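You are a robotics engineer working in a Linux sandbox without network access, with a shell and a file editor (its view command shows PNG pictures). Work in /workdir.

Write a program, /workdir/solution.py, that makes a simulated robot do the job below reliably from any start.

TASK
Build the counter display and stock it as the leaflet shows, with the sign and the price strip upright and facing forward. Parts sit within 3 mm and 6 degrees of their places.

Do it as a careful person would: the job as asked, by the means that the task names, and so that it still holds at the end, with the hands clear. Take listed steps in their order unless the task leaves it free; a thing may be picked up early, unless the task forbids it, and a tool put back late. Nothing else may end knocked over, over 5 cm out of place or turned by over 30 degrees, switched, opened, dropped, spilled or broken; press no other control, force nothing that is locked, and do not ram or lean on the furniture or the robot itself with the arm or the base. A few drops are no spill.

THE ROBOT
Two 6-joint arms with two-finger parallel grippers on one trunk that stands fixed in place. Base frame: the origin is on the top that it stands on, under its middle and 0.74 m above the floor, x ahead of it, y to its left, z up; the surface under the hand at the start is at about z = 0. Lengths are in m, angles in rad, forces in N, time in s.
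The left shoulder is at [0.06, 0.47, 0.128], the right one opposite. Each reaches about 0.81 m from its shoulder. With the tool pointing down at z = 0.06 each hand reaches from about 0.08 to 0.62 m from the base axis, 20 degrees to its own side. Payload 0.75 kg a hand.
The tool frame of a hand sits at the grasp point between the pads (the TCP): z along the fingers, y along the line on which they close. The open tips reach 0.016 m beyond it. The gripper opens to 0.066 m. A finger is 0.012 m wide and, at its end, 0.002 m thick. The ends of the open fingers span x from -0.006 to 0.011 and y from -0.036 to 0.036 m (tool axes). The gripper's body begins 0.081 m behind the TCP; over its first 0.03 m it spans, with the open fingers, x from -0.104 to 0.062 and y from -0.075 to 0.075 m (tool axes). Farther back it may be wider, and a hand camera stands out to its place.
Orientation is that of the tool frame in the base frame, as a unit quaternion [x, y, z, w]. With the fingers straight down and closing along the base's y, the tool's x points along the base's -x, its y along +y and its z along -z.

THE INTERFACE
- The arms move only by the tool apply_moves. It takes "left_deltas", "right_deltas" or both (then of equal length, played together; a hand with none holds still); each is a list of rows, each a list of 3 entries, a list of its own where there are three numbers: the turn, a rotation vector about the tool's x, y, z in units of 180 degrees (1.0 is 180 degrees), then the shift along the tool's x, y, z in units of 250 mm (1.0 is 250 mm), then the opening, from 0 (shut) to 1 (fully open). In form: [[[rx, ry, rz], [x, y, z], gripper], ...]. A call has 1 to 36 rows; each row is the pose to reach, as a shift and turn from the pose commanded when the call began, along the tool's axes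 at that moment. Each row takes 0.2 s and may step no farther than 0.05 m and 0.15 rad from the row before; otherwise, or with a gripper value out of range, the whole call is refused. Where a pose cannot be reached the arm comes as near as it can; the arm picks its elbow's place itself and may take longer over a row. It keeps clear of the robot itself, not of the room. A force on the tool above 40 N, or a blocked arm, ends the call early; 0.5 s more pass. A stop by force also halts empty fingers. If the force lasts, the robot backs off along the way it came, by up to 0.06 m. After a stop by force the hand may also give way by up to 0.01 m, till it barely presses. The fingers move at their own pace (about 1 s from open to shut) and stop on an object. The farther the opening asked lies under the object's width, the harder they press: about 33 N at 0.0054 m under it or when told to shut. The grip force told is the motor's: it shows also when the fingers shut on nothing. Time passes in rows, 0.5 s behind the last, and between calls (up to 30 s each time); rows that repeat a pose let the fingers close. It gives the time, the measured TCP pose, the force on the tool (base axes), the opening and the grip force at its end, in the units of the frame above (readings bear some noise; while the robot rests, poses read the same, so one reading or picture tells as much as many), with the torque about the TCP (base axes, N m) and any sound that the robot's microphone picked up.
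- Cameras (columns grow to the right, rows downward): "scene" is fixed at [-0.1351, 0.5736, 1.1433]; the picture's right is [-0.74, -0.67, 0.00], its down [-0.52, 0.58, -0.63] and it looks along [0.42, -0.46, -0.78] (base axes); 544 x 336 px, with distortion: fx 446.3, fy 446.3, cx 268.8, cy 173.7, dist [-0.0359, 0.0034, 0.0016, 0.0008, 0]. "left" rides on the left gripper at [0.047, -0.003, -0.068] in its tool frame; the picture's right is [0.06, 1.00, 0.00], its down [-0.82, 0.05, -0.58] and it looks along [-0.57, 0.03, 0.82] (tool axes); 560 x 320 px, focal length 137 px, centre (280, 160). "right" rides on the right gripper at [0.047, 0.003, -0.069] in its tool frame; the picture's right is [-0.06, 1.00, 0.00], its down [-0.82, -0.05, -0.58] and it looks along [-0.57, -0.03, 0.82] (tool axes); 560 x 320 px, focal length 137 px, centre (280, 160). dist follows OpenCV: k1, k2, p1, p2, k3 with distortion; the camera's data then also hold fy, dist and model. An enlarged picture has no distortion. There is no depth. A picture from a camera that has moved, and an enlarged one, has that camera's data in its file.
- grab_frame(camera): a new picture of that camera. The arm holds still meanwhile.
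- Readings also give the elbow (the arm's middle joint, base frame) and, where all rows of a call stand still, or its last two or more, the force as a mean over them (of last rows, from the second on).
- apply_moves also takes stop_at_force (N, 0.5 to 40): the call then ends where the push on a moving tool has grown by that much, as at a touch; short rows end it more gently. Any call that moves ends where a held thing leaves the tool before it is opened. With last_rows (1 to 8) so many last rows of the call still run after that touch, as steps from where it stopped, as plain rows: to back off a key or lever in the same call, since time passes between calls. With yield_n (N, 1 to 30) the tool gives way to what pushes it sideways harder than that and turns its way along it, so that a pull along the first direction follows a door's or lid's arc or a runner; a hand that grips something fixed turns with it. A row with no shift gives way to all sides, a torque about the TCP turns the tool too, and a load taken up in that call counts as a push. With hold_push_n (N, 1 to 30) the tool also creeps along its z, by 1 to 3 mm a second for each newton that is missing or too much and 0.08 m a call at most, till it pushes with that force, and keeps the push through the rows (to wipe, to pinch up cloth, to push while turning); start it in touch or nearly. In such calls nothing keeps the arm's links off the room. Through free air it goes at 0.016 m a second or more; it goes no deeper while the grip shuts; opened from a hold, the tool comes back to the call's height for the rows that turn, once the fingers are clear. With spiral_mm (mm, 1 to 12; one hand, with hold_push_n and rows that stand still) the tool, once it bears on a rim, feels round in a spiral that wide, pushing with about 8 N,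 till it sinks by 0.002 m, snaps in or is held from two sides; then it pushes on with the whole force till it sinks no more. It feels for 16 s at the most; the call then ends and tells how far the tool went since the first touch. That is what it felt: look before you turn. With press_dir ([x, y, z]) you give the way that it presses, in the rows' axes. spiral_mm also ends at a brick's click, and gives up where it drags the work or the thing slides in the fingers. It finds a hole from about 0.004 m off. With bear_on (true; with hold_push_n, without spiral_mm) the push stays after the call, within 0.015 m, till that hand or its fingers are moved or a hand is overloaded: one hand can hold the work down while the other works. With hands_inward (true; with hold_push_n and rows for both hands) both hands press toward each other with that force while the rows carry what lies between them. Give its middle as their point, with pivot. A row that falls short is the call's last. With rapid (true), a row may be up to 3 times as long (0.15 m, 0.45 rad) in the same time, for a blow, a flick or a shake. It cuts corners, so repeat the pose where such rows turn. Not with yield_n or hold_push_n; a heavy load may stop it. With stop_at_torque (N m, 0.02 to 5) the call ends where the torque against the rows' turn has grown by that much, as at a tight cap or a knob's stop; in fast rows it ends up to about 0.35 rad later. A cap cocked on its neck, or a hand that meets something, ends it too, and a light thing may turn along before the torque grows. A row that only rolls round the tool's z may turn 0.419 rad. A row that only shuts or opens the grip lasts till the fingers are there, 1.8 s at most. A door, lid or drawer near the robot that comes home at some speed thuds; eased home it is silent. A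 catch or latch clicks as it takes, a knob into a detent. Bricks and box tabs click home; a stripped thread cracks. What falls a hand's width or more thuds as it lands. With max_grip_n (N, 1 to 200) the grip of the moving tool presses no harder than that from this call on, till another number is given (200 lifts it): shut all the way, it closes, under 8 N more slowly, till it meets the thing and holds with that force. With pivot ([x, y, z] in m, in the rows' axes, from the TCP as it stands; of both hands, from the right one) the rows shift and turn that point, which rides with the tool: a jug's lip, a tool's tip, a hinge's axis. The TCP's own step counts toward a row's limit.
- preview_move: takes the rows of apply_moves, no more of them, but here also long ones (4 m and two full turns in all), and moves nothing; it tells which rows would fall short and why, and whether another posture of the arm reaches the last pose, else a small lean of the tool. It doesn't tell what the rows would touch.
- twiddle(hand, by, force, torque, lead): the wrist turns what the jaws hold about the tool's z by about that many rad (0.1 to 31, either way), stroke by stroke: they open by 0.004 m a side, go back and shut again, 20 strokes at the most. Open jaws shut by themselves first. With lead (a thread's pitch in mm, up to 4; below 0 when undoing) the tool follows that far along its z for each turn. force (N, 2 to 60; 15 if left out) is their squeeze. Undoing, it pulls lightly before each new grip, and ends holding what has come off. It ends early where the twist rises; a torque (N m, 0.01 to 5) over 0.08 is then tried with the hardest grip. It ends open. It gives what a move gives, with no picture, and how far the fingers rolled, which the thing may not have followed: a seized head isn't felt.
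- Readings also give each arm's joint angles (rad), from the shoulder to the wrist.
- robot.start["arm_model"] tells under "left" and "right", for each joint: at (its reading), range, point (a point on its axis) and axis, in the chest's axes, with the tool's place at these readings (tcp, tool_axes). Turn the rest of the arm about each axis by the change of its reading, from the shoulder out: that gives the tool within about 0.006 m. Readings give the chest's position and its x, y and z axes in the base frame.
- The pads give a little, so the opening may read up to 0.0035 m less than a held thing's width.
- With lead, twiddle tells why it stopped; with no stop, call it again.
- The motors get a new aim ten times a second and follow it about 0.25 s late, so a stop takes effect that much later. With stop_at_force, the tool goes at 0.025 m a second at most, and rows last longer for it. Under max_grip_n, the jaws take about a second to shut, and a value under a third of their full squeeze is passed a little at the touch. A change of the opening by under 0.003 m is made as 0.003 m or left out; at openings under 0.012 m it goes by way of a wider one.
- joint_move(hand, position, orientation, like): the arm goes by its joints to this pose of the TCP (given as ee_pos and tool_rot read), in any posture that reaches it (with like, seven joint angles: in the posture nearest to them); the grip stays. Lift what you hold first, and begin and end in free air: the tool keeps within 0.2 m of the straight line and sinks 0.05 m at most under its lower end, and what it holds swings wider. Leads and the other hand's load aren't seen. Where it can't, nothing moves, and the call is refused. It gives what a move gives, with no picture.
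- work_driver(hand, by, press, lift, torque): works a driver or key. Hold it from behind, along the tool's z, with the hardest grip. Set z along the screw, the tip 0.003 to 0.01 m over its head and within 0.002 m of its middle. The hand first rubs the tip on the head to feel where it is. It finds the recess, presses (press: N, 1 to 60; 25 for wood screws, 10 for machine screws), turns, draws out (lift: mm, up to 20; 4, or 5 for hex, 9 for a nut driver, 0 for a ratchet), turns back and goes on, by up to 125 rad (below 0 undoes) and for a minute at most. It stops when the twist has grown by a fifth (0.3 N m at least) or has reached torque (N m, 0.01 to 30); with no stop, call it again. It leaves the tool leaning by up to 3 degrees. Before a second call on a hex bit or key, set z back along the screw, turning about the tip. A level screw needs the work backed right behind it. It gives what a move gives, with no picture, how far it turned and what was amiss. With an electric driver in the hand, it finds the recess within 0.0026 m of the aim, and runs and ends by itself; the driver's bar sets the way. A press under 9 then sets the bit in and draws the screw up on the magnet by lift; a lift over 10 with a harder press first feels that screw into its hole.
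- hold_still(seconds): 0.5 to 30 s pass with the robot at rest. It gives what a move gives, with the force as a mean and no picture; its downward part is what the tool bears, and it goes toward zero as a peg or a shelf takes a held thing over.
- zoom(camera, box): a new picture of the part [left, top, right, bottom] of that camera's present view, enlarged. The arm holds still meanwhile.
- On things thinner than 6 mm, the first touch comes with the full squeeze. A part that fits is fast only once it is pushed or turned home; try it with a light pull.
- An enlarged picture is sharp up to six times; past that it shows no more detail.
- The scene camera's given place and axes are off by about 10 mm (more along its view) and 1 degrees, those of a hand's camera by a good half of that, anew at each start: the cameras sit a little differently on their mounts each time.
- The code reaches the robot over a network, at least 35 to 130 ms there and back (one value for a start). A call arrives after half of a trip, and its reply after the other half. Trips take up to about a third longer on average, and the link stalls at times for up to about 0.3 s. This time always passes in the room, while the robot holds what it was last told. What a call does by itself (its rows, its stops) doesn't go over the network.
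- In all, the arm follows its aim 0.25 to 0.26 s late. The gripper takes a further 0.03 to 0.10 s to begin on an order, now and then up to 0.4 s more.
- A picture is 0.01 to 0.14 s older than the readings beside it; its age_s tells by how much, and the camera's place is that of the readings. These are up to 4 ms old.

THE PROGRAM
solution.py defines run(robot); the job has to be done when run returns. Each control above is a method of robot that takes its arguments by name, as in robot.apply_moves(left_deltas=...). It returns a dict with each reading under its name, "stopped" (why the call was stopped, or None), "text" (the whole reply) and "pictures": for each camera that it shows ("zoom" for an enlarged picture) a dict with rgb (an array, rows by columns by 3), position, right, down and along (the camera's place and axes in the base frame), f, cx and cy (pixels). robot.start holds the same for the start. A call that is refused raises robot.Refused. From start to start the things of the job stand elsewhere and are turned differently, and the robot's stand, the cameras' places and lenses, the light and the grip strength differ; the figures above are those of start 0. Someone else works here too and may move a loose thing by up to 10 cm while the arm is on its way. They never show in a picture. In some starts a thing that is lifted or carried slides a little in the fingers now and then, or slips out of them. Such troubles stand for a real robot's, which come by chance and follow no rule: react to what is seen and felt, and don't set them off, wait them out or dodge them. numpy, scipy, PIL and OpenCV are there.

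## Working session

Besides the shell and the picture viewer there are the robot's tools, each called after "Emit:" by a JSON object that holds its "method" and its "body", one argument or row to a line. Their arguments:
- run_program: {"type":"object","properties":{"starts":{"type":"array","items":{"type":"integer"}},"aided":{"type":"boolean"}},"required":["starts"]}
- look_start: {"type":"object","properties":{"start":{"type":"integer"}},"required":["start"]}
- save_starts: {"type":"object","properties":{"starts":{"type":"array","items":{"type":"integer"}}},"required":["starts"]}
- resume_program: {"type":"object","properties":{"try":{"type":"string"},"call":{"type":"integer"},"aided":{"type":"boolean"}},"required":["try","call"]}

Start 0 reads:
t: 0.0
left_ee_pos: [0.3221, 0.1482, 0.2162]
left_tool_rot: [0.0, 1.0, 0.004, -0.004]
left_ft_force: [-0.6, 0.4, -0.5]
left_torque: [-0.03, 0.01, 0.02]
left_grip_width: 0.0659
left_gripper_force: 0.1
left_joint angles: [0.887, 0.197, 0.0, 1.354, 0.0, 1.6, 0.887]
left_elbow: [0.134, 0.379, 0.4111]
right_ee_pos: [0.3679, -0.199, 0.2162]
right_tool_rot: [-0.001, 1.0, -0.004, -0.004]
right_ft_force: [0.4, -0.1, -0.3]
right_torque: [-0.01, 0.01, 0.01]
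right_grip_width: 0.0659
right_gripper_force: 0.0
right_joint angles: [0.723, 0.182, 0.0, 1.379, 0.0, 1.595, 0.719]
right_elbow: [0.1441, -0.3959, 0.412]
chest position: [-0.0001, -0.0, 0.1279]
chest axes: [[1.0, 0.0, 0.0], [0.0, 1.0, 0.0], [0.0, 0.0, 1.0]]
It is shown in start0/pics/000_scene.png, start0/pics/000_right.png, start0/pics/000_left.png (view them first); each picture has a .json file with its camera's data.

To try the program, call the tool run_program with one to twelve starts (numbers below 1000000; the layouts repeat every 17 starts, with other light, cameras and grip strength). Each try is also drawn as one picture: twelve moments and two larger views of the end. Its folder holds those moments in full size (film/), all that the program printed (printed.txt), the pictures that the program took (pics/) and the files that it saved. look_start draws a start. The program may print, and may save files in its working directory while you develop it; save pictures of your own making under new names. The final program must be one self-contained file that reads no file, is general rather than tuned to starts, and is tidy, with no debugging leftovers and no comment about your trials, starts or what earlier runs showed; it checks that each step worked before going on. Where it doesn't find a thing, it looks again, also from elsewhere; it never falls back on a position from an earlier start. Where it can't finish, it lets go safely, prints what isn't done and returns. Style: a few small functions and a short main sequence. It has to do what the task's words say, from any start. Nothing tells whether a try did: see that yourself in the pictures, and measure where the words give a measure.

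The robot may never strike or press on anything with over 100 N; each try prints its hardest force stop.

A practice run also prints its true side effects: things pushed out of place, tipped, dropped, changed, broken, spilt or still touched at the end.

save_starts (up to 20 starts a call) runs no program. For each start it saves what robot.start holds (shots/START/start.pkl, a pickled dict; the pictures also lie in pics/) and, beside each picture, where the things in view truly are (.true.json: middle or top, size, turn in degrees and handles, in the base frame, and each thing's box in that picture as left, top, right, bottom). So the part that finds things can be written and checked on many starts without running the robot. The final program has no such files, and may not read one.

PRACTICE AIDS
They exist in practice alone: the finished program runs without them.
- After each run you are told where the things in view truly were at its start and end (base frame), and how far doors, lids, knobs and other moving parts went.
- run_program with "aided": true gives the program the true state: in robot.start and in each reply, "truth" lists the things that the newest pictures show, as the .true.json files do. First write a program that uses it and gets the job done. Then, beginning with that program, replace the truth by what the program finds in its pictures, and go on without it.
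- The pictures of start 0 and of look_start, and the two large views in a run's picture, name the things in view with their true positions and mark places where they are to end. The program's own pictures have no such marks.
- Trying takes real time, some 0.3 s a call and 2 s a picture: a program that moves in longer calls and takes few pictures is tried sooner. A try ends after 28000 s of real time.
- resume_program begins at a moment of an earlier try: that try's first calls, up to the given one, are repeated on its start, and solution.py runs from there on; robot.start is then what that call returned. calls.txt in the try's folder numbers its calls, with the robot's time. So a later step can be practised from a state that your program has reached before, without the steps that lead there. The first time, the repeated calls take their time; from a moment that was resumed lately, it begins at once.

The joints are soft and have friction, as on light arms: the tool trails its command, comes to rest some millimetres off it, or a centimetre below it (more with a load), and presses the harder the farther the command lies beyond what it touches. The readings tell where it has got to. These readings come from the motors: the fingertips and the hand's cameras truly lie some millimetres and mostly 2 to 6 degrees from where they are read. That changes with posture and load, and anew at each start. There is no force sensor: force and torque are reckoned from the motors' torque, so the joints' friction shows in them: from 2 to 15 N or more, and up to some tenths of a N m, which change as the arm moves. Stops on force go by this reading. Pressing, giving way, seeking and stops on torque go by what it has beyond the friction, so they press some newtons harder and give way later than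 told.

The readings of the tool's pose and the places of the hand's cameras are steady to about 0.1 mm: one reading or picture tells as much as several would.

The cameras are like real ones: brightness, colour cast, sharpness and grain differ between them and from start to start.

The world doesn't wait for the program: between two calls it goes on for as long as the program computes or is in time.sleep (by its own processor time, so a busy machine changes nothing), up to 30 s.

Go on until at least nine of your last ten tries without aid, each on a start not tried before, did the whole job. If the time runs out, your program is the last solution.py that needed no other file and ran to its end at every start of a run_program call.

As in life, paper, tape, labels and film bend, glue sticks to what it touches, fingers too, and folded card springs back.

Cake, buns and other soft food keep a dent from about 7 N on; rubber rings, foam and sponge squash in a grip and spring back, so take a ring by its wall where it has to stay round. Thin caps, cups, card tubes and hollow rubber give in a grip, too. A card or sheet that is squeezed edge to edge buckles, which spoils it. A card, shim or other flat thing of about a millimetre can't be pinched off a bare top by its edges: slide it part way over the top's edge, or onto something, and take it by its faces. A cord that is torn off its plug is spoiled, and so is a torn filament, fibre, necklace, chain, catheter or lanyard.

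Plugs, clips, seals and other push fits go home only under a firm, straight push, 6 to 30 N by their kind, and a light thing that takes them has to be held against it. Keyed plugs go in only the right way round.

```bash
cd /workdir; ls -laR . | head -50; cat start0/pics/*.json; nproc; free -g
```

```text
.:
total 16
drwxr-xr-x  4 agent agent 4096 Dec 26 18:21 .
drwxr-xr-x 22 root  root  4096 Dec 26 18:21 ..
drwxr-xr-x  2 agent agent 4096 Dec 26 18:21 pics
drwxr-xr-x  3 agent agent 4096 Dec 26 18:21 start0

./pics:
total 8
drwxr-xr-x 2 agent agent 4096 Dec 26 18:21 .
drwxr-xr-x 4 agent agent 4096 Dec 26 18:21 ..

./start0:
total 12
drwxr-xr-x 3 agent agent 4096 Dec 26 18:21 .
drwxr-xr-x 4 agent agent 4096 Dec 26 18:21 ..
drwxr-xr-x 2 agent agent 4096 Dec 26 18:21 pics

./start0/pics:
total 808
drwxr-xr-x 2 agent agent   4096 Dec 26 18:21 .
drwxr-xr-x 3 agent agent   4096 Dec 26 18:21 ..
-rw-r--r-- 1 agent agent    196 Jan  1  1970 000_left.json
-rw-r--r-- 1 agent agent 278404 Jan  1  1970 000_left.png
-rw-r--r-- 1 agent agent    200 Jan  1  1970 000_right.json
-rw-r--r-- 1 agent agent 240927 Jan  1  1970 000_right.png
-rw-r--r-- 1 agent agent    275 Jan  1  1970 000_scene.json
-rw-r--r-- 1 agent agent 286600 Jan  1  1970 000_scene.png
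{"position": [0.2758, 0.1451, 0.2851], "right": [-0.0596, 0.9982, 0.0101], "down": [0.8205, 0.0433, 0.57], "along": [0.5686, 0.0422, -0.8216], "f": 137.3, "cx": 280.0, "cy": 160.0, "age_s": 0.021}{"position": [0.3233, -0.1958, 0.2847], "right": [0.058, 0.9983, -0.0078], "down": [0.8215, -0.0432, 0.5686], "along": [0.5673, -0.0394, -0.8226], "f": 137.3, "cx": 280.0, "cy": 160.0, "age_s": 0.017}{"position": [-0.1351, 0.5736, 1.1433], "right": [-0.7411, -0.6714, 0.0], "down": [-0.523, 0.5773, -0.6271], "along": [0.421, -0.4647, -0.779], "f": 446.3, "cx": 268.8, "cy": 173.7, "fy": 446.3, "dist": [-0.0359, 0.0034, 0.0016, 0.0008, 0], "model": "radial", "age_s": 0.084}2
               total        used        free      shared  buff/cache   available
Mem:               3           0           3           0           0           3
Swap:              0           0           0
```

View /workdir/start0/pics/000_scene.png

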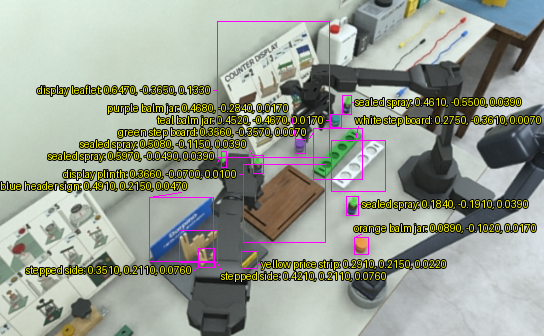

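View /workdir/start0/pics/000_right.png

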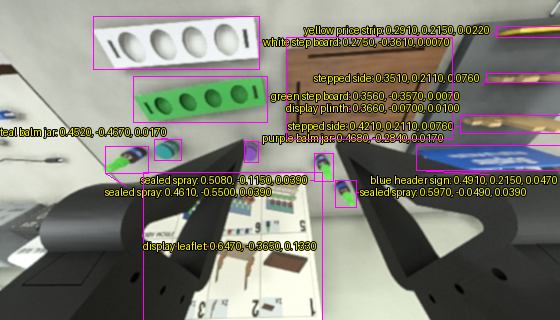

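View /workdir/start0/pics/000_left.png

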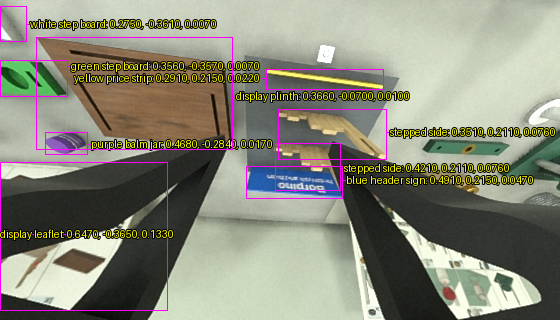

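Emit:
{"method": "save_starts", "body": {
  "starts": [0,1,2,3,4,5,6,7,8,9,10,11,12,13,14,15,16]
}}

```text
shots/0: start.pkl, pics/000_scene.true.json, pics/000_right.true.json, pics/000_left.true.json
shots/1: start.pkl, pics/000_scene.true.json, pics/000_right.true.json, pics/000_left.true.json
shots/2: start.pkl, pics/000_scene.true.json, pics/000_right.true.json, pics/000_left.true.json
shots/3: start.pkl, pics/000_scene.true.json, pics/000_right.true.json, pics/000_left.true.json
shots/4: start.pkl, pics/000_scene.true.json, pics/000_right.true.json, pics/000_left.true.json
shots/5: start.pkl, pics/000_scene.true.json, pics/000_right.true.json, pics/000_left.true.json
shots/6: start.pkl, pics/000_scene.true.json, pics/000_right.true.json, pics/000_left.true.json
shots/7: start.pkl, pics/000_scene.true.json, pics/000_right.true.json, pics/000_left.true.json
shots/8: start.pkl, pics/000_scene.true.json, pics/000_right.true.json, pics/000_left.true.json
shots/9: start.pkl, pics/000_scene.true.json, pics/000_right.true.json, pics/000_left.true.json
shots/10: start.pkl, pics/000_scene.true.json, pics/000_right.true.json, pics/000_left.true.json
shots/11: start.pkl, pics/000_scene.true.json, pics/000_right.true.json, pics/000_left.true.json
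shots/12: start.pkl, pics/000_scene.true.json, pics/000_right.true.json, pics/000_left.true.json
shots/13: start.pkl, pics/000_scene.true.json, pics/000_right.true.json, pics/000_left.true.json
shots/14: start.pkl, pics/000_scene.true.json, pics/000_right.true.json, pics/000_left.true.json
shots/15: start.pkl, pics/000_scene.true.json, pics/000_right.true.json, pics/000_left.true.json
shots/16: start.pkl, pics/000_scene.true.json, pics/000_right.true.json, pics/000_left.true.json
```

```bash
cd /workdir; ls shots/0 shots/0/pics; cat shots/0/pics/000_scene.true.json; echo; python3 -c "
import pickle
d=pickle.load(open('shots/0/start.pkl','rb'))
for k,v in d.items():
    if k!='pictures': print(k, v)
for k,v in d['pictures'].items(): print(k,{a:(b.shape if hasattr(b,'shape') else b) for a,b in v.items()})
"; python3 -V; python3 -c "import cv2,scipy,numpy; print(cv2.__version__,scipy.__version__,numpy.__version__)"; pip list 2>/dev/null
```

```text
shots/0:
pics
start.pkl

shots/0/pics:
000_left.json
000_left.png
000_left.true.json
000_right.json
000_right.png
000_right.true.json
000_scene.json
000_scene.png
000_scene.true.json
{"time_s": 0.0, "things": [{"name": "stepped side", "centre": [0.351, 0.211, 0.076], "size": [0.006, 0.122, 0.144], "yaw": 0.0, "tilt": 0, "foot_top_z": [0.005, 0.148], "box": [198, 248, 214, 267]}, {"name": "stepped side", "centre": [0.421, 0.211, 0.076], "size": [0.006, 0.122, 0.144], "yaw": 0.0, "tilt": 0, "foot_top_z": [0.005, 0.148], "box": [179, 230, 217, 262]}, {"name": "blue header sign", "centre": [0.491, 0.215, 0.047], "size": [0.23, 0.004, 0.085], "yaw": -90.0, "tilt": 0, "foot_top_z": [0.004, 0.089], "box": [149, 197, 213, 261]}, {"name": "yellow price strip", "centre": [0.291, 0.215, 0.022], "size": [0.18, 0.004, 0.036], "yaw": -90.0,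 "tilt": 0, "foot_top_z": [0.004, 0.04], "box": [241, 251, 257, 268]}, {"name": "white step board", "centre": [0.275, -0.361, 0.007], "size": [0.242, 0.048, 0.014], "yaw": -90.0, "tilt": 0, "foot_top_z": [0.0, 0.014], "box": [331, 140, 385, 191]}, {"name": "green step board", "centre": [0.356, -0.357, 0.007], "size": [0.242, 0.048, 0.014], "yaw": -86.0, "tilt": 0, "foot_top_z": [0.0, 0.014], "box": [313, 128, 362, 179]}, {"name": "sealed spray", "centre": [0.597, -0.049, 0.039], "size": [0.03, 0.03, 0.078], "yaw": 31.0, "tilt": 0, "foot_top_z": [0.0, 0.078], "box": [221, 151, 226, 167]}, {"name": "orange balm jar", "centre": [0.089, -0.102, 0.017], "size": [0.036, 0.036, 0.034], "yaw": 78.0, "tilt": 0, "foot_top_z": [0.0, 0.034], "box": [354, 237, 368, 254]}, {"name": "sealed spray", "centre": [0.508, -0.115, 0.039], "size": [0.03, 0.03, 0.078], "yaw": -76.0, "tilt": 0, "foot_top_z": [0.0, 0.078], "box": [253, 155, 263, 173]}, {"name": "teal balm jar", "centre": [0.452, -0.467, 0.017], "size": [0.036, 0.036, 0.034], "yaw": -98.0, "tilt": 0, "foot_top_z": [0.0, 0.034], "box": [330, 114, 341, 127]}, {"name": "sealed spray", "centre": [0.461, -0.55, 0.039], "size": [0.03, 0.03, 0.078], "yaw": -166.0, "tilt": 0, "foot_top_z": [0.0, 0.078], "box": [342, 95, 351, 114]}, {"name": "purple balm jar", "centre": [0.468, -0.284, 0.017], "size": [0.036, 0.036, 0.034], "yaw": -47.0, "tilt": 0, "foot_top_z": [0.0, 0.034], "box": [295, 139, 305, 153]}, {"name": "sealed spray", "centre": [0.184, -0.191, 0.039], "size": [0.03, 0.03, 0.078], "yaw": -44.0, "tilt": 0, "foot_top_z": [0.0, 0.078], "box": [346, 196, 358, 215]}, {"name": "display plinth", "centre": [0.366, -0.07, 0.01], "size": [0.25, 0.152, 0.02], "yaw": -90.0, "tilt": 0, "foot_top_z": [0.0, 0.02], "box": [243, 164, 325, 242]},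 {"name": "display leaflet", "centre": [0.647, -0.365, 0.133], "size": [0.42, 0.193, 0.265], "yaw": -89.0, "tilt": 0, "foot_top_z": [0.0, 0.265], "box": [217, 21, 329, 157]}]}
stopped None
text t: 0.0
left_ee_pos: [0.3221, 0.1482, 0.2162]
left_tool_rot: [0.0, 1.0, 0.004, -0.004]
left_ft_force: [-0.6, 0.4, -0.5]
left_torque: [-0.03, 0.01, 0.02]
left_grip_width: 0.0659
left_gripper_force: 0.1
left_joint angles: [0.887, 0.197, 0.0, 1.354, 0.0, 1.6, 0.887]
left_elbow: [0.134, 0.379, 0.4111]
right_ee_pos: [0.3679, -0.199, 0.2162]
right_tool_rot: [-0.001, 1.0, -0.004, -0.004]
right_ft_force: [0.4, -0.1, -0.3]
right_torque: [-0.01, 0.01, 0.01]
right_grip_width: 0.0659
right_gripper_force: 0.0
right_joint angles: [0.723, 0.182, 0.0, 1.379, 0.0, 1.595, 0.719]
right_elbow: [0.1441, -0.3959, 0.412]
chest position: [-0.0001, -0.0, 0.1279]
chest axes: [[1.0, 0.0, 0.0], [0.0, 1.0, 0.0], [0.0, 0.0, 1.0]]
t 0.0
left_ee_pos [0.3221, 0.1482, 0.2162]
left_tool_rot [0.0, 1.0, 0.004, -0.004]
left_ft_force [-0.6, 0.4, -0.5]
left_torque [-0.03, 0.01, 0.02]
left_grip_width 0.0659
left_gripper_force 0.1
left_joint angles [0.887, 0.197, 0.0, 1.354, 0.0, 1.6, 0.887]
left_elbow [0.134, 0.379, 0.4111]
right_ee_pos [0.3679, -0.199, 0.2162]
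right_tool_rot [-0.001, 1.0, -0.004, -0.004]
right_ft_force [0.4, -0.1, -0.3]
right_torque [-0.01, 0.01, 0.01]
right_grip_width 0.0659
right_gripper_force 0.0
right_joint angles [0.723, 0.182, 0.0, 1.379, 0.0, 1.595, 0.719]
right_elbow [0.1441, -0.3959, 0.412]
chest position [-0.0001, -0.0, 0.1279]
chest axes [[1.0, 0.0, 0.0], [0.0, 1.0, 0.0], [0.0, 0.0, 1.0]]
arm_model {'left': {'at': [0.88715, 0.19757, 0.0, 1.35455, 0.00035, 1.60082, 0.8861], 'range': [[-3.05433, 3.05433], [-1.81514, 1.22173], [0.0, 0.0], [0.03491, 3.10669], [-3.05433, 3.05433], [-1.8326, 2.19911], [-3.05433, 3.05433]], 'point': [[0.06, 0.47, -0.048], [0.06, 0.47, 0.0], [0.06, 0.47, 0.0], [0.1341, 0.3791, 0.2825], [0.2604, 0.224, 0.2862], [0.3235, 0.1465, 0.2881], [0.3228, 0.1474, 0.1834]], 'axis': [[0.0, 0.0, -1.0], [0.7753, 0.6316, 0.0], [0.0, 0.0, 0.0], [0.7753, 0.6316, 0.0], [-0.6315, 0.7752, -0.0186], [0.7753, 0.6316, -0.0003], [0.0074, -0.0086, 0.9999]], 'slides': [False, False, False, False, False, False, False], 'tcp': [0.3221, 0.1482, 0.0884], 'tool_axes': [[-1.0, 0.0003, 0.0066], [0.0004, 1.0, 0.0086], [-0.0066, 0.0086, -0.9999]]}, 'right': {'at': [0.72222, 0.18082, 0.0, 1.37864, -0.00035, 1.59471, 0.7196], 'range': [[-3.05433, 3.05433], [-1.81514, 1.22173], [0.0, 0.0], [0.03491, 3.10669], [-3.05433, 3.05433], [-1.8326, 2.19911], [-3.05433, 3.05433]], 'point': [[0.06, -0.47, -0.048], [0.06, -0.47, 0.0], [0.06, -0.47, 0.0], [0.1444, -0.3956, 0.2844], [0.2945, -0.2634, 0.2867], [0.3695, -0.1973, 0.2879], [0.3686, -0.1982, 0.1831]], 'axis': [[0.0, 0.0, 1.0], [-0.661, 0.7504, 0.0], [0.0, 0.0, 0.0], [-0.661, 0.7504, 0.0], [0.7503, 0.661, 0.0114], [-0.661, 0.7504, -0.0004], [-0.0091, -0.0085, -0.9999]], 'slides': [False, False, False, False, False, False, False], 'tcp': [0.3678, -0.199, 0.0881], 'tool_axes':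 [[-1.0, -0.0017, 0.0083], [-0.0018, 1.0, -0.0085], [-0.0083, -0.0085, -0.9999]]}}
scene {'position': (3,), 'right': (3,), 'down': (3,), 'along': (3,), 'f': 446.3, 'cx': 268.8, 'cy': 173.7, 'fy': 446.3, 'dist': (5,), 'model': 'radial', 'age_s': 0.084, 'rgb': (336, 544, 3)}
right {'position': (3,), 'right': (3,), 'down': (3,), 'along': (3,), 'f': 137.3, 'cx': 280.0, 'cy': 160.0, 'age_s': 0.017, 'rgb': (320, 560, 3)}
left {'position': (3,), 'right': (3,), 'down': (3,), 'along': (3,), 'f': 137.3, 'cx': 280.0, 'cy': 160.0, 'age_s': 0.021, 'rgb': (320, 560, 3)}
Python 3.13.15
4.12.0 1.16.1 2.3.5
```

```bash
cd /workdir; mkdir -p tmp; cat > mont.py <<'E'
import sys, cv2, numpy as np
def mont(files, cols, out, scale=1.0, label=True):
    ims=[]
    for f in files:
        im=cv2.imread(f) if isinstance(f,str) else f
        im=cv2.resize(im,None,fx=scale,fy=scale,interpolation=cv2.INTER_CUBIC if scale>1 else cv2.INTER_AREA)
        if label and isinstance(f,str): cv2.putText(im,f[-40:],(3,12),0,0.4,(0,0,255),1)
        ims.append(im)
    h=max(i.shape[0] for i in ims); w=max(i.shape[1] for i in ims)
    rows=(len(ims)+cols-1)//cols
    M=np.zeros((rows*h,cols*w,3),np.uint8)
    for k,i in enumerate(ims):
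        M[k//cols*h:k//cols*h+i.shape[0],k%cols*w:k%cols*w+i.shape[1]]=i
    cv2.imwrite(out,M)
if __name__=='__main__':
    mont(sys.argv[4:],int(sys.argv[2]),sys.argv[1],float(sys.argv[3]))
E
python3 mont.py tmp/a.png 3 1 shots/{0,1,2,3,4,5,6,7,8}/pics/000_scene.png
python3 mont.py tmp/b.png 3 1 shots/{9,10,11,12,13,14,15,16}/pics/000_scene.png
python3 - <<'E'
import json,pickle
for s in range(17):
    T={}
    for c in ['scene','left','right']:
        for t in json.load(open(f'shots/{s}/pics/000_{c}.true.json'))['things']:
            T[(t['name'],tuple(t['centre']))]=t
    d=pickle.load(open(f'shots/{s}/start.pkl','rb'))
    print('---',s,d['left_ee_pos'],d['right_ee_pos'],d['pictures']['scene']['position'],d['arm_model']['left']['point'][1],d['chest position'])
    for k in sorted(T): t=T[k]; print('  ',t['name'],t['centre'],t['size'],t['yaw'],t['tilt'])
E
```

```text
--- 0 [0.3221, 0.1482, 0.2162] [0.3679, -0.199, 0.2162] [-0.1351  0.5736  1.1433] [0.06, 0.47, 0.0] [-0.0001, -0.0, 0.1279]
   blue header sign [0.491, 0.215, 0.047] [0.23, 0.004, 0.085] -90.0 0
   display leaflet [0.647, -0.365, 0.133] [0.42, 0.193, 0.265] -89.0 0
   display plinth [0.366, -0.07, 0.01] [0.25, 0.152, 0.02] -90.0 0
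   green step board [0.356, -0.357, 0.007] [0.242, 0.048, 0.014] -86.0 0
   orange balm jar [0.089, -0.102, 0.017] [0.036, 0.036, 0.034] 78.0 0
   purple balm jar [0.468, -0.284, 0.017] [0.036, 0.036, 0.034] -47.0 0
   sealed spray [0.184, -0.191, 0.039] [0.03, 0.03, 0.078] -44.0 0
   sealed spray [0.461, -0.55, 0.039] [0.03, 0.03, 0.078] -166.0 0
   sealed spray [0.508, -0.115, 0.039] [0.03, 0.03, 0.078] -76.0 0
   sealed spray [0.597, -0.049, 0.039] [0.03, 0.03, 0.078] 31.0 0
   stepped side [0.351, 0.211, 0.076] [0.006, 0.122, 0.144] 0.0 0
   stepped side [0.421, 0.211, 0.076] [0.006, 0.122, 0.144] 0.0 0
   teal balm jar [0.452, -0.467, 0.017] [0.036, 0.036, 0.034] -98.0 0
   white step board [0.275, -0.361, 0.007] [0.242, 0.048, 0.014] -90.0 0
   yellow price strip [0.291, 0.215, 0.022] [0.18, 0.004, 0.036] -90.0 0
--- 1 [0.3756, 0.1846, 0.2154] [0.3163, -0.159, 0.2764] [-0.042  -0.3262  1.4351] [0.06, 0.47, 0.0] [-0.0, -0.0, 0.1283]
   blue header sign [0.491, 0.215, 0.047] [0.23, 0.004, 0.085] -90.0 0
   display plinth [0.366, -0.07, 0.01] [0.25, 0.152, 0.02] -90.0 0
   green step board [0.381, -0.353, 0.007] [0.242, 0.048, 0.014] -102.0 0
   orange balm jar [0.517, 0.035, 0.017] [0.036, 0.036, 0.034] 65.0 0
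   purple balm jar [0.488, -0.239, 0.017] [0.036, 0.036, 0.034] -109.0 0
   red balm jar [0.189, -0.093, 0.017] [0.036, 0.036, 0.034] -31.0 0
   sealed spray [0.37, -0.515, 0.039] [0.03, 0.03, 0.078] -171.0 0
   sealed spray [0.475, -0.444, 0.039] [0.03, 0.03, 0.078] 137.0 0
   sealed spray [0.487, -0.371, 0.039] [0.03, 0.03, 0.078] -63.0 0
   sealed spray [0.515, -0.029, 0.039] [0.03, 0.03, 0.078] 50.0 0
   spindle [0.486, 0.55, 0.048] [0.052, 0.045, 0.088] 90.0 0
   stepped side [0.351, 0.211, 0.076] [0.006, 0.122, 0.144] 0.0 0
   stepped side [0.421, 0.211, 0.076] [0.006, 0.122, 0.144] 0.0 0
   teal balm jar [0.518, -0.101, 0.017] [0.036, 0.036, 0.034] -139.0 0
   white step board [0.235, -0.365, 0.007] [0.242, 0.048, 0.014] 113.0 0
   yellow price strip [0.291, 0.215, 0.022] [0.18, 0.004, 0.036] -90.0 0
--- 2 [0.3411, 0.0983, 0.2567] [0.3678, -0.1989, 0.2158] [-0.1225 -0.1739  1.4566] [0.06, 0.47, 0.0] [0.0, 0.0002, 0.128]
   blue header sign [0.441, 0.315, 0.047] [0.23, 0.004, 0.085] -90.0 0
   display leaflet [0.594, -0.275, 0.133] [0.42, 0.193, 0.265] -89.0 0
   display plinth [0.316, 0.03, 0.01] [0.25, 0.152, 0.02] -90.0 0
   green step board [0.362, -0.247, 0.007] [0.242, 0.048, 0.014] -93.0 0
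   orange balm jar [0.36, -0.47, 0.017] [0.036, 0.036, 0.034] 11.0 0
   purple balm jar [0.451, -0.216, 0.017] [0.036, 0.036, 0.034] 5.0 0
   red balm jar [0.053, -0.268, 0.017] [0.036, 0.036, 0.034] 117.0 0
   sealed spray [0.151, -0.045, 0.039] [0.03, 0.03, 0.078] -164.0 0
   sealed spray [0.429, -0.397, 0.039] [0.03, 0.03, 0.078] 155.0 0
   sealed spray [0.481, 0.037, 0.039] [0.03, 0.03, 0.078] -147.0 0
   sealed spray [0.558, -0.013, 0.039] [0.03, 0.03, 0.078] 83.0 0
   stepped side [0.301, 0.311, 0.076] [0.006, 0.122, 0.144] 0.0 0
   stepped side [0.371, 0.311, 0.076] [0.006, 0.122, 0.144] 0.0 0
   teal balm jar [0.086, -0.163, 0.017] [0.036, 0.036, 0.034] 97.0 0
   white step board [0.254, -0.292, 0.007] [0.242, 0.048, 0.014] -98.0 0
   yellow price strip [0.241, 0.315, 0.022] [0.18, 0.004, 0.036] -90.0 0
--- 3 [0.3418, 0.2415, 0.2585] [0.2886, -0.0295, 0.2581] [-0.1745  0.0938  1.4361] [0.06, 0.47, 0.0] [-0.0001, -0.0002, 0.128]
   blue header sign [0.391, 0.365, 0.047] [0.23, 0.004, 0.085] -90.0 0
   display leaflet [0.533, -0.223, 0.133] [0.42, 0.193, 0.265] -90.0 0
   display plinth [0.266, 0.08, 0.01] [0.25, 0.152, 0.02] -90.0 0
   green step board [0.256, -0.2, 0.007] [0.242, 0.048, 0.014] -88.0 0
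   orange balm jar [0.409, 0.061, 0.017] [0.036, 0.036, 0.034] 157.0 0
   purple balm jar [0.249, -0.374, 0.017] [0.036, 0.036, 0.034] -151.0 0
   red balm jar [0.389, -0.008, 0.017] [0.036, 0.036, 0.034] 35.0 0
   sealed spray [0.149, -0.137, 0.039] [0.03, 0.03, 0.078] 172.0 0
   sealed spray [0.171, -0.214, 0.039] [0.03, 0.03, 0.078] -34.0 0
   sealed spray [0.381, -0.391, 0.039] [0.03, 0.03, 0.078] -71.0 0
   sealed spray [0.396, 0.182, 0.039] [0.03, 0.03, 0.078] -56.0 0
   stepped side [0.251, 0.361, 0.076] [0.006, 0.122, 0.144] 0.0 0
   stepped side [0.321, 0.361, 0.076] [0.006, 0.122, 0.144] 0.0 0
   teal balm jar [0.376, -0.287, 0.017] [0.036, 0.036, 0.034] -30.0 0
   white step board [0.04, -0.195, 0.007] [0.242, 0.048, 0.014] 101.0 0
   yellow price strip [0.191, 0.365, 0.022] [0.18, 0.004, 0.036] -90.0 0
--- 4 [0.3229, 0.1445, 0.2157] [0.3782, -0.1799, 0.2153] [ 0.0554 -0.4128  1.1011] [0.06, 0.47, 0.0] [0.0, 0.0, 0.128]
   blue header sign [0.491, 0.215, 0.047] [0.23, 0.004, 0.085] -90.0 0
   display leaflet [0.631, -0.42, 0.133] [0.42, 0.193, 0.265] -91.0 0
   display plinth [0.366, -0.07, 0.01] [0.25, 0.152, 0.02] -90.0 0
   green step board [0.35, -0.351, 0.007] [0.242, 0.048, 0.014] -89.0 0
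   orange balm jar [0.561, 0.075, 0.017] [0.036, 0.036, 0.034] -52.0 0
   purple balm jar [0.487, -0.237, 0.017] [0.036, 0.036, 0.034] 168.0 0
   red balm jar [0.497, -0.102, 0.017] [0.036, 0.036, 0.034] 94.0 0
   sealed spray [0.162, -0.171, 0.039] [0.03, 0.03, 0.078] 55.0 0
   sealed spray [0.461, -0.315, 0.039] [0.03, 0.03, 0.078] -71.0 0
   sealed spray [0.465, -0.372, 0.039] [0.03, 0.03, 0.078] 14.0 0
   sealed spray [0.479, -0.428, 0.039] [0.03, 0.03, 0.078] -142.0 0
   stepped side [0.351, 0.211, 0.076] [0.006, 0.122, 0.144] 0.0 0
   stepped side [0.421, 0.211, 0.076] [0.006, 0.122, 0.144] 0.0 0
   teal balm jar [0.476, -0.538, 0.017] [0.036, 0.036, 0.034] 114.0 0
   white step board [0.22, -0.371, 0.007] [0.242, 0.048, 0.014] 118.0 0
   yellow price strip [0.291, 0.215, 0.022] [0.18, 0.004, 0.036] -90.0 0
--- 5 [0.3411, 0.0972, 0.2495] [0.3288, -0.1306, 0.2153] [-0.0016 -0.2086  1.0518] [0.06, 0.47, 0.0] [-0.0001, 0.0, 0.128]
   blue header sign [0.441, 0.315, 0.047] [0.23, 0.004, 0.085] -90.0 0
   display leaflet [0.549, -0.329, 0.133] [0.42, 0.193, 0.265] -88.0 0
   display plinth [0.316, 0.03, 0.01] [0.25, 0.152, 0.02] -90.0 0
   green step board [0.329, -0.25, 0.007] [0.242, 0.048, 0.014] -85.0 0
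   orange balm jar [0.509, 0.109, 0.017] [0.036, 0.036, 0.034] -7.0 0
   purple balm jar [0.404, -0.266, 0.017] [0.036, 0.036, 0.034] -166.0 0
   red balm jar [0.386, -0.446, 0.017] [0.036, 0.036, 0.034] 161.0 0
   sealed spray [0.099, 0.021, 0.039] [0.03, 0.03, 0.078] 112.0 0
   sealed spray [0.453, -0.071, 0.039] [0.03, 0.03, 0.078] -133.0 0
   sealed spray [0.487, 0.045, 0.039] [0.03, 0.03, 0.078] 16.0 0
   sealed spray [0.586, 0.052, 0.039] [0.03, 0.03, 0.078] -62.0 0
   stepped side [0.301, 0.311, 0.076] [0.006, 0.122, 0.144] 0.0 0
   stepped side [0.371, 0.311, 0.076] [0.006, 0.122, 0.144] 0.0 0
   teal balm jar [0.128, -0.262, 0.017] [0.036, 0.036, 0.034] -40.0 0
   white step board [0.228, -0.301, 0.007] [0.242, 0.048, 0.014] -77.0 0
   yellow price strip [0.241, 0.315, 0.022] [0.18, 0.004, 0.036] -90.0 0
--- 6 [0.3022, 0.186, 0.3017] [0.264, -0.1201, 0.2161] [ 0.0401 -0.1557  1.1288] [0.06, 0.47, 0.0] [0.0001, -0.0001, 0.1279]
   blue header sign [0.441, 0.265, 0.047] [0.23, 0.004, 0.085] -90.0 0
   display leaflet [0.593, -0.349, 0.133] [0.42, 0.193, 0.265] -91.0 0
   display plinth [0.316, -0.02, 0.01] [0.25, 0.152, 0.02] -90.0 0
   green step board [0.299, -0.329, 0.007] [0.242, 0.048, 0.014] -91.0 0
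   orange balm jar [0.058, -0.214, 0.017] [0.036, 0.036, 0.034] -100.0 0
   purple balm jar [0.383, -0.248, 0.017] [0.036, 0.036, 0.034] -169.0 0
   red balm jar [0.137, -0.053, 0.017] [0.036, 0.036, 0.034] 162.0 0
   sealed spray [0.356, -0.347, 0.039] [0.03, 0.03, 0.078] -4.0 0
   sealed spray [0.362, -0.437, 0.039] [0.03, 0.03, 0.078] 20.0 0
   sealed spray [0.465, 0.024, 0.039] [0.03, 0.03, 0.078] -104.0 0
   sealed spray [0.538, -0.096, 0.039] [0.03, 0.03, 0.078] 143.0 0
   stepped side [0.301, 0.261, 0.076] [0.006, 0.122, 0.144] 0.0 0
   stepped side [0.371, 0.261, 0.076] [0.006, 0.122, 0.144] 0.0 0
   teal balm jar [0.435, -0.134, 0.017] [0.036, 0.036, 0.034] 154.0 0
   white step board [0.217, -0.313, 0.007] [0.242, 0.048, 0.014] -84.0 0
   yellow price strip [0.241, 0.265, 0.022] [0.18, 0.004, 0.036] -90.0 0
--- 7 [0.3518, 0.2266, 0.2163] [0.3441, -0.0829, 0.2145] [ 0.0807 -0.0404  1.102 ] [0.06, 0.47, 0.0] [0.0002, -0.0, 0.1282]
   blue header sign [0.491, 0.315, 0.047] [0.23, 0.004, 0.085] -90.0 0
   display leaflet [0.646, -0.294, 0.133] [0.42, 0.193, 0.265] -89.0 0
   display plinth [0.366, 0.03, 0.01] [0.25, 0.152, 0.02] -90.0 0
   green step board [0.374, -0.309, 0.007] [0.242, 0.048, 0.014] -88.0 0
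   orange balm jar [0.506, 0.109, 0.017] [0.036, 0.036, 0.034] 113.0 0
   purple balm jar [0.489, -0.166, 0.017] [0.036, 0.036, 0.034] -21.0 0
   red balm jar [0.528, -0.024, 0.017] [0.036, 0.036, 0.034] 6.0 0
   sealed spray [0.156, -0.025, 0.039] [0.03, 0.03, 0.078] -103.0 0
   sealed spray [0.442, -0.227, 0.039] [0.03, 0.03, 0.078] -39.0 0
   sealed spray [0.455, -0.287, 0.039] [0.03, 0.03, 0.078] -20.0 0
   sealed spray [0.577, 0.051, 0.039] [0.03, 0.03, 0.078] -166.0 0
   stepped side [0.351, 0.311, 0.076] [0.006, 0.122, 0.144] 0.0 0
   stepped side [0.421, 0.311, 0.076] [0.006, 0.122, 0.144] 0.0 0
   teal balm jar [0.455, -0.342, 0.017] [0.036, 0.036, 0.034] 174.0 0
   white step board [0.137, -0.221, 0.007] [0.242, 0.048, 0.014] 65.0 0
   yellow price strip [0.291, 0.315, 0.022] [0.18, 0.004, 0.036] -90.0 0
--- 8 [0.3334, 0.3378, 0.3089] [0.2888, -0.026, 0.2144] [ 5.9900e-02 -2.0000e-04  1.0854e+00] [0.06, 0.47, 0.0] [-0.0002, -0.0001, 0.1281]
   blue header sign [0.441, 0.365, 0.047] [0.23, 0.004, 0.085] -90.0 0
   display leaflet [0.597, -0.247, 0.133] [0.42, 0.193, 0.265] -91.0 0
   display plinth [0.316, 0.08, 0.01] [0.25, 0.152, 0.02] -90.0 0
   green step board [0.291, -0.21, 0.007] [0.242, 0.048, 0.014] -92.0 0
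   orange balm jar [0.493, 0.018, 0.017] [0.036, 0.036, 0.034] -79.0 0
   purple balm jar [0.141, 0.129, 0.017] [0.036, 0.036, 0.034] -138.0 0
   red balm jar [0.26, -0.368, 0.017] [0.036, 0.036, 0.034] -171.0 0
   sealed spray [0.422, -0.133, 0.039] [0.03, 0.03, 0.078] -179.0 0
   sealed spray [0.451, 0.14, 0.039] [0.03, 0.03, 0.078] -108.0 0
   sealed spray [0.452, -0.336, 0.039] [0.03, 0.03, 0.078] 27.0 0
   sealed spray [0.575, 0.062, 0.039] [0.03, 0.03, 0.078] 120.0 0
   stepped side [0.301, 0.361, 0.076] [0.006, 0.122, 0.144] 0.0 0
   stepped side [0.371, 0.361, 0.076] [0.006, 0.122, 0.144] 0.0 0
   teal balm jar [0.355, -0.379, 0.017] [0.036, 0.036, 0.034] -12.0 0
   white step board [0.124, -0.186, 0.007] [0.242, 0.048, 0.014] -38.0 0
   yellow price strip [0.241, 0.365, 0.022] [0.18, 0.004, 0.036] -90.0 0
--- 9 [0.3348, 0.1163, 0.2147] [0.3347, -0.1158, 0.2155] [-0.0455 -0.0679  1.4256] [0.06, 0.47, 0.0] [0.0001, 0.0001, 0.1281]
   blue header sign [0.491, 0.265, 0.047] [0.23, 0.004, 0.085] -90.0 0
   display leaflet [0.637, -0.32, 0.133] [0.42, 0.193, 0.265] -90.0 0
   display plinth [0.366, -0.02, 0.01] [0.25, 0.152, 0.02] -90.0 0
   green step board [0.349, -0.309, 0.007] [0.242, 0.048, 0.014] -88.0 0
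   orange balm jar [0.483, -0.084, 0.017] [0.036, 0.036, 0.034] -64.0 0
   purple balm jar [0.495, 0.043, 0.017] [0.036, 0.036, 0.034] 90.0 0
   red balm jar [0.431, -0.349, 0.017] [0.036, 0.036, 0.034] 49.0 0
   sealed spray [0.235, 0.108, 0.039] [0.03, 0.03, 0.078] 70.0 0
   sealed spray [0.253, -0.195, 0.039] [0.03, 0.03, 0.078] -111.0 0
   sealed spray [0.495, -0.266, 0.039] [0.03, 0.03, 0.078] 52.0 0
   sealed spray [0.583, -0.048, 0.039] [0.03, 0.03, 0.078] 110.0 0
   stepped side [0.351, 0.261, 0.076] [0.006, 0.122, 0.144] 0.0 0
   stepped side [0.421, 0.261, 0.076] [0.006, 0.122, 0.144] 0.0 0
   teal balm jar [0.428, -0.265, 0.017] [0.036, 0.036, 0.034] -175.0 0
   white step board [0.161, -0.248, 0.007] [0.242, 0.048, 0.014] -81.0 0
   yellow price strip [0.291, 0.265, 0.022] [0.18, 0.004, 0.036] -90.0 0
--- 10 [0.3369, 0.1087, 0.2147] [0.3718, -0.1918, 0.2163] [-1.0000e-04 -2.7730e-01  1.0676e+00] [0.06, 0.47, 0.0] [0.0002, -0.0, 0.1281]
   blue header sign [0.441, 0.265, 0.047] [0.23, 0.004, 0.085] -90.0 0
   display leaflet [0.597, -0.347, 0.133] [0.42, 0.193, 0.265] -90.0 0
   display plinth [0.316, -0.02, 0.01] [0.25, 0.152, 0.02] -90.0 0
   green step board [0.286, -0.331, 0.007] [0.242, 0.048, 0.014] -94.0 0
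   orange balm jar [0.124, -0.015, 0.017] [0.036, 0.036, 0.034] -15.0 0
   purple balm jar [0.445, -0.155, 0.017] [0.036, 0.036, 0.034] 60.0 0
   red balm jar [0.364, -0.34, 0.017] [0.036, 0.036, 0.034] -98.0 0
   sealed spray [0.182, -0.05, 0.039] [0.03, 0.03, 0.078] -102.0 0
   sealed spray [0.418, -0.225, 0.039] [0.03, 0.03, 0.078] -84.0 0
   sealed spray [0.452, 0.062, 0.039] [0.03, 0.03, 0.078] 11.0 0
   sealed spray [0.515, -0.054, 0.039] [0.03, 0.03, 0.078] -19.0 0
   stepped side [0.301, 0.261, 0.076] [0.006, 0.122, 0.144] 0.0 0
   stepped side [0.371, 0.261, 0.076] [0.006, 0.122, 0.144] 0.0 0
   teal balm jar [0.32, -0.504, 0.017] [0.036, 0.036, 0.034] -33.0 0
   white step board [0.07, -0.284, 0.007] [0.242, 0.048, 0.014] 129.0 0
   yellow price strip [0.241, 0.265, 0.022] [0.18, 0.004, 0.036] -90.0 0
--- 11 [0.4074, 0.3209, 0.2509] [0.2874, -0.0376, 0.26] [-0.3491 -0.9792  1.3339] [0.06, 0.47, 0.0] [0.0, 0.0001, 0.1281]
   blue header sign [0.441, 0.365, 0.047] [0.23, 0.004, 0.085] -90.0 0
   display leaflet [0.559, -0.206, 0.133] [0.42, 0.193, 0.265] -90.0 0
   display plinth [0.316, 0.08, 0.01] [0.25, 0.152, 0.02] -90.0 0
   green step board [0.306, -0.2, 0.007] [0.242, 0.048, 0.014] -88.0 0
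   orange balm jar [0.101, 0.066, 0.017] [0.036, 0.036, 0.034] 148.0 0
   purple balm jar [0.215, -0.348, 0.017] [0.036, 0.036, 0.034] -74.0 0
   red balm jar [0.405, -0.127, 0.017] [0.036, 0.036, 0.034] 107.0 0
   sealed spray [0.376, -0.206, 0.039] [0.03, 0.03, 0.078] -143.0 0
   sealed spray [0.43, -0.245, 0.039] [0.03, 0.03, 0.078] 89.0 0
   sealed spray [0.473, 0.105, 0.039] [0.03, 0.03, 0.078] -152.0 0
   sealed spray [0.509, 0.174, 0.039] [0.03, 0.03, 0.078] 100.0 0
   stepped side [0.301, 0.361, 0.076] [0.006, 0.122, 0.144] 0.0 0
   stepped side [0.371, 0.361, 0.076] [0.006, 0.122, 0.144] 0.0 0
   teal balm jar [0.377, -0.28, 0.017] [0.036, 0.036, 0.034] 174.0 0
   white step board [0.138, -0.185, 0.007] [0.242, 0.048, 0.014] -127.0 0
   yellow price strip [0.241, 0.365, 0.022] [0.18, 0.004, 0.036] -90.0 0
--- 12 [0.3292, 0.1315, 0.2157] [0.3243, -0.1439, 0.2435] [-0.3985 -0.9056  1.4494] [0.06, 0.47, 0.0] [-0.0, 0.0, 0.128]
   blue header sign [0.441, 0.265, 0.047] [0.23, 0.004, 0.085] -90.0 0
   display leaflet [0.585, -0.29, 0.133] [0.42, 0.193, 0.265] -89.0 0
   display plinth [0.316, -0.02, 0.01] [0.25, 0.152, 0.02] -90.0 0
   green step board [0.306, -0.29, 0.007] [0.242, 0.048, 0.014] -87.0 0
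   orange balm jar [0.191, 0.058, 0.017] [0.036, 0.036, 0.034] -101.0 0
   purple balm jar [0.43, -0.276, 0.017] [0.036, 0.036, 0.034] -15.0 0
   red balm jar [0.404, -0.389, 0.017] [0.036, 0.036, 0.034] -2.0 0
   sealed spray [0.227, -0.405, 0.039] [0.03, 0.03, 0.078] 69.0 0
   sealed spray [0.441, -0.009, 0.039] [0.03, 0.03, 0.078] -76.0 0
   sealed spray [0.498, 0.006, 0.039] [0.03, 0.03, 0.078] -83.0 0
   sealed spray [0.563, 0.032, 0.039] [0.03, 0.03, 0.078] 151.0 0
   stepped side [0.301, 0.261, 0.076] [0.006, 0.122, 0.144] 0.0 0
   stepped side [0.371, 0.261, 0.076] [0.006, 0.122, 0.144] 0.0 0
   teal balm jar [0.44, -0.46, 0.017] [0.036, 0.036, 0.034] -75.0 0
   white step board [0.095, -0.174, 0.007] [0.242, 0.048, 0.014] 77.0 0
   yellow price strip [0.241, 0.265, 0.022] [0.18, 0.004, 0.036] -90.0 0
--- 13 [0.2777, 0.0854, 0.2762] [0.3122, -0.1682, 0.251] [-0.0593 -0.6168  0.9319] [0.06, 0.47, 0.0] [0.0002, -0.0002, 0.128]
   blue header sign [0.441, 0.265, 0.047] [0.23, 0.004, 0.085] -90.0 0
   display leaflet [0.594, -0.339, 0.133] [0.42, 0.193, 0.265] -89.0 0
   display plinth [0.316, -0.02, 0.01] [0.25, 0.152, 0.02] -90.0 0
   green step board [0.307, -0.345, 0.007] [0.242, 0.048, 0.014] -91.0 0
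   orange balm jar [0.448, 0.027, 0.017] [0.036, 0.036, 0.034] 4.0 0
   purple balm jar [0.456, -0.173, 0.017] [0.036, 0.036, 0.034] -83.0 0
   red balm jar [0.08, -0.274, 0.017] [0.036, 0.036, 0.034] -157.0 0
   sealed spray [0.4, -0.414, 0.039] [0.03, 0.03, 0.078] -135.0 0
   sealed spray [0.443, -0.234, 0.039] [0.03, 0.03, 0.078] -64.0 0
   sealed spray [0.462, 0.099, 0.039] [0.03, 0.03, 0.078] -90.0 0
   sealed spray [0.574, 0.037, 0.039] [0.03, 0.03, 0.078] 55.0 0
   stepped side [0.301, 0.261, 0.076] [0.006, 0.122, 0.144] 0.0 0
   stepped side [0.371, 0.261, 0.076] [0.006, 0.122, 0.144] 0.0 0
   teal balm jar [0.435, -0.488, 0.017] [0.036, 0.036, 0.034] 34.0 0
   white step board [0.224, -0.284, 0.007] [0.242, 0.048, 0.014] -93.0 0
   yellow price strip [0.241, 0.265, 0.022] [0.18, 0.004, 0.036] -90.0 0
--- 14 [0.4047, 0.2692, 0.2166] [0.3474, -0.0697, 0.2455] [0.0446 0.0023 1.1101] [0.06, 0.47, 0.0] [-0.0001, 0.0001, 0.1281]
   blue header sign [0.491, 0.315, 0.047] [0.23, 0.004, 0.085] -90.0 0
   display leaflet [0.641, -0.295, 0.133] [0.42, 0.193, 0.265] -89.0 0
   display plinth [0.366, 0.03, 0.01] [0.25, 0.152, 0.02] -90.0 0
   green step board [0.142, -0.189, 0.007] [0.242, 0.048, 0.014] 89.0 0
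   orange balm jar [0.312, -0.331, 0.017] [0.036, 0.036, 0.034] -121.0 0
   purple balm jar [0.431, -0.15, 0.017] [0.036, 0.036, 0.034] 70.0 0
   red balm jar [0.375, -0.226, 0.017] [0.036, 0.036, 0.034] -10.0 0
   sealed spray [0.316, -0.168, 0.039] [0.03, 0.03, 0.078] -6.0 0
   sealed spray [0.455, -0.235, 0.039] [0.03, 0.03, 0.078] 121.0 0
   sealed spray [0.509, 0.043, 0.039] [0.03, 0.03, 0.078] 106.0 0
   sealed spray [0.514, 0.113, 0.039] [0.03, 0.03, 0.078] -46.0 0
   stepped side [0.351, 0.311, 0.076] [0.006, 0.122, 0.144] 0.0 0
   stepped side [0.421, 0.311, 0.076] [0.006, 0.122, 0.144] 0.0 0
   teal balm jar [0.383, -0.364, 0.017] [0.036, 0.036, 0.034] 81.0 0
   white step board [0.23, -0.275, 0.007] [0.242, 0.048, 0.014] -93.0 0
   yellow price strip [0.291, 0.315, 0.022] [0.18, 0.004, 0.036] -90.0 0
--- 15 [0.3317, 0.1246, 0.2593] [0.317, -0.1592, 0.2164] [-0.7659 -1.1357  1.0728] [0.06, 0.47, 0.0] [0.0, 0.0001, 0.128]
   blue header sign [0.441, 0.265, 0.047] [0.23, 0.004, 0.085] -90.0 0
   display leaflet [0.587, -0.32, 0.133] [0.42, 0.193, 0.265] -90.0 0
   display plinth [0.316, -0.02, 0.01] [0.25, 0.152, 0.02] -90.0 0
   green step board [0.316, -0.299, 0.007] [0.242, 0.048, 0.014] -87.0 0
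   orange balm jar [0.416, -0.409, 0.017] [0.036, 0.036, 0.034] -11.0 0
   purple balm jar [0.089, -0.207, 0.017] [0.036, 0.036, 0.034] 134.0 0
   red balm jar [0.404, -0.267, 0.017] [0.036, 0.036, 0.034] 18.0 0
   sealed spray [0.153, -0.259, 0.039] [0.03, 0.03, 0.078] -73.0 0
   sealed spray [0.389, -0.352, 0.039] [0.03, 0.03, 0.078] -2.0 0
   sealed spray [0.438, -0.118, 0.039] [0.03, 0.03, 0.078] 137.0 0
   sealed spray [0.487, 0.031, 0.039] [0.03, 0.03, 0.078] -160.0 0
   stepped side [0.301, 0.261, 0.076] [0.006, 0.122, 0.144] 0.0 0
   stepped side [0.371, 0.261, 0.076] [0.006, 0.122, 0.144] 0.0 0
   teal balm jar [0.361, -0.478, 0.017] [0.036, 0.036, 0.034] -117.0 0
   white step board [0.23, -0.301, 0.007] [0.242, 0.048, 0.014] -94.0 0
   yellow price strip [0.241, 0.265, 0.022] [0.18, 0.004, 0.036] -90.0 0
--- 16 [0.3615, 0.2858, 0.2377] [0.346, -0.0755, 0.2149] [-0.1779  0.1699  1.4154] [0.06, 0.47, 0.0] [-0.0001, 0.0, 0.1281]
   blue header sign [0.441, 0.365, 0.047] [0.23, 0.004, 0.085] -90.0 0
   display leaflet [0.583, -0.211, 0.133] [0.42, 0.193, 0.265] -92.0 0
   display plinth [0.316, 0.08, 0.01] [0.25, 0.152, 0.02] -90.0 0
   green step board [0.306, -0.2, 0.007] [0.242, 0.048, 0.014] -88.0 0
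   orange balm jar [0.176, 0.114, 0.017] [0.036, 0.036, 0.034] 100.0 0
   purple balm jar [0.426, -0.329, 0.017] [0.036, 0.036, 0.034] -45.0 0
   red balm jar [0.172, -0.046, 0.017] [0.036, 0.036, 0.034] -161.0 0
   sealed spray [0.38, -0.093, 0.039] [0.03, 0.03, 0.078] 68.0 0
   sealed spray [0.404, -0.194, 0.039] [0.03, 0.03, 0.078] 100.0 0
   sealed spray [0.437, -0.056, 0.039] [0.03, 0.03, 0.078] 151.0 0
   sealed spray [0.499, 0.051, 0.039] [0.03, 0.03, 0.078] 90.0 0
   stepped side [0.301, 0.361, 0.076] [0.006, 0.122, 0.144] 0.0 0
   stepped side [0.371, 0.361, 0.076] [0.006, 0.122, 0.144] 0.0 0
   teal balm jar [0.42, -0.258, 0.017] [0.036, 0.036, 0.034] 152.0 0
   white step board [0.204, -0.212, 0.007] [0.242, 0.048, 0.014] -74.0 0
   yellow price strip [0.241, 0.365, 0.022] [0.18, 0.004, 0.036] -90.0 0
```

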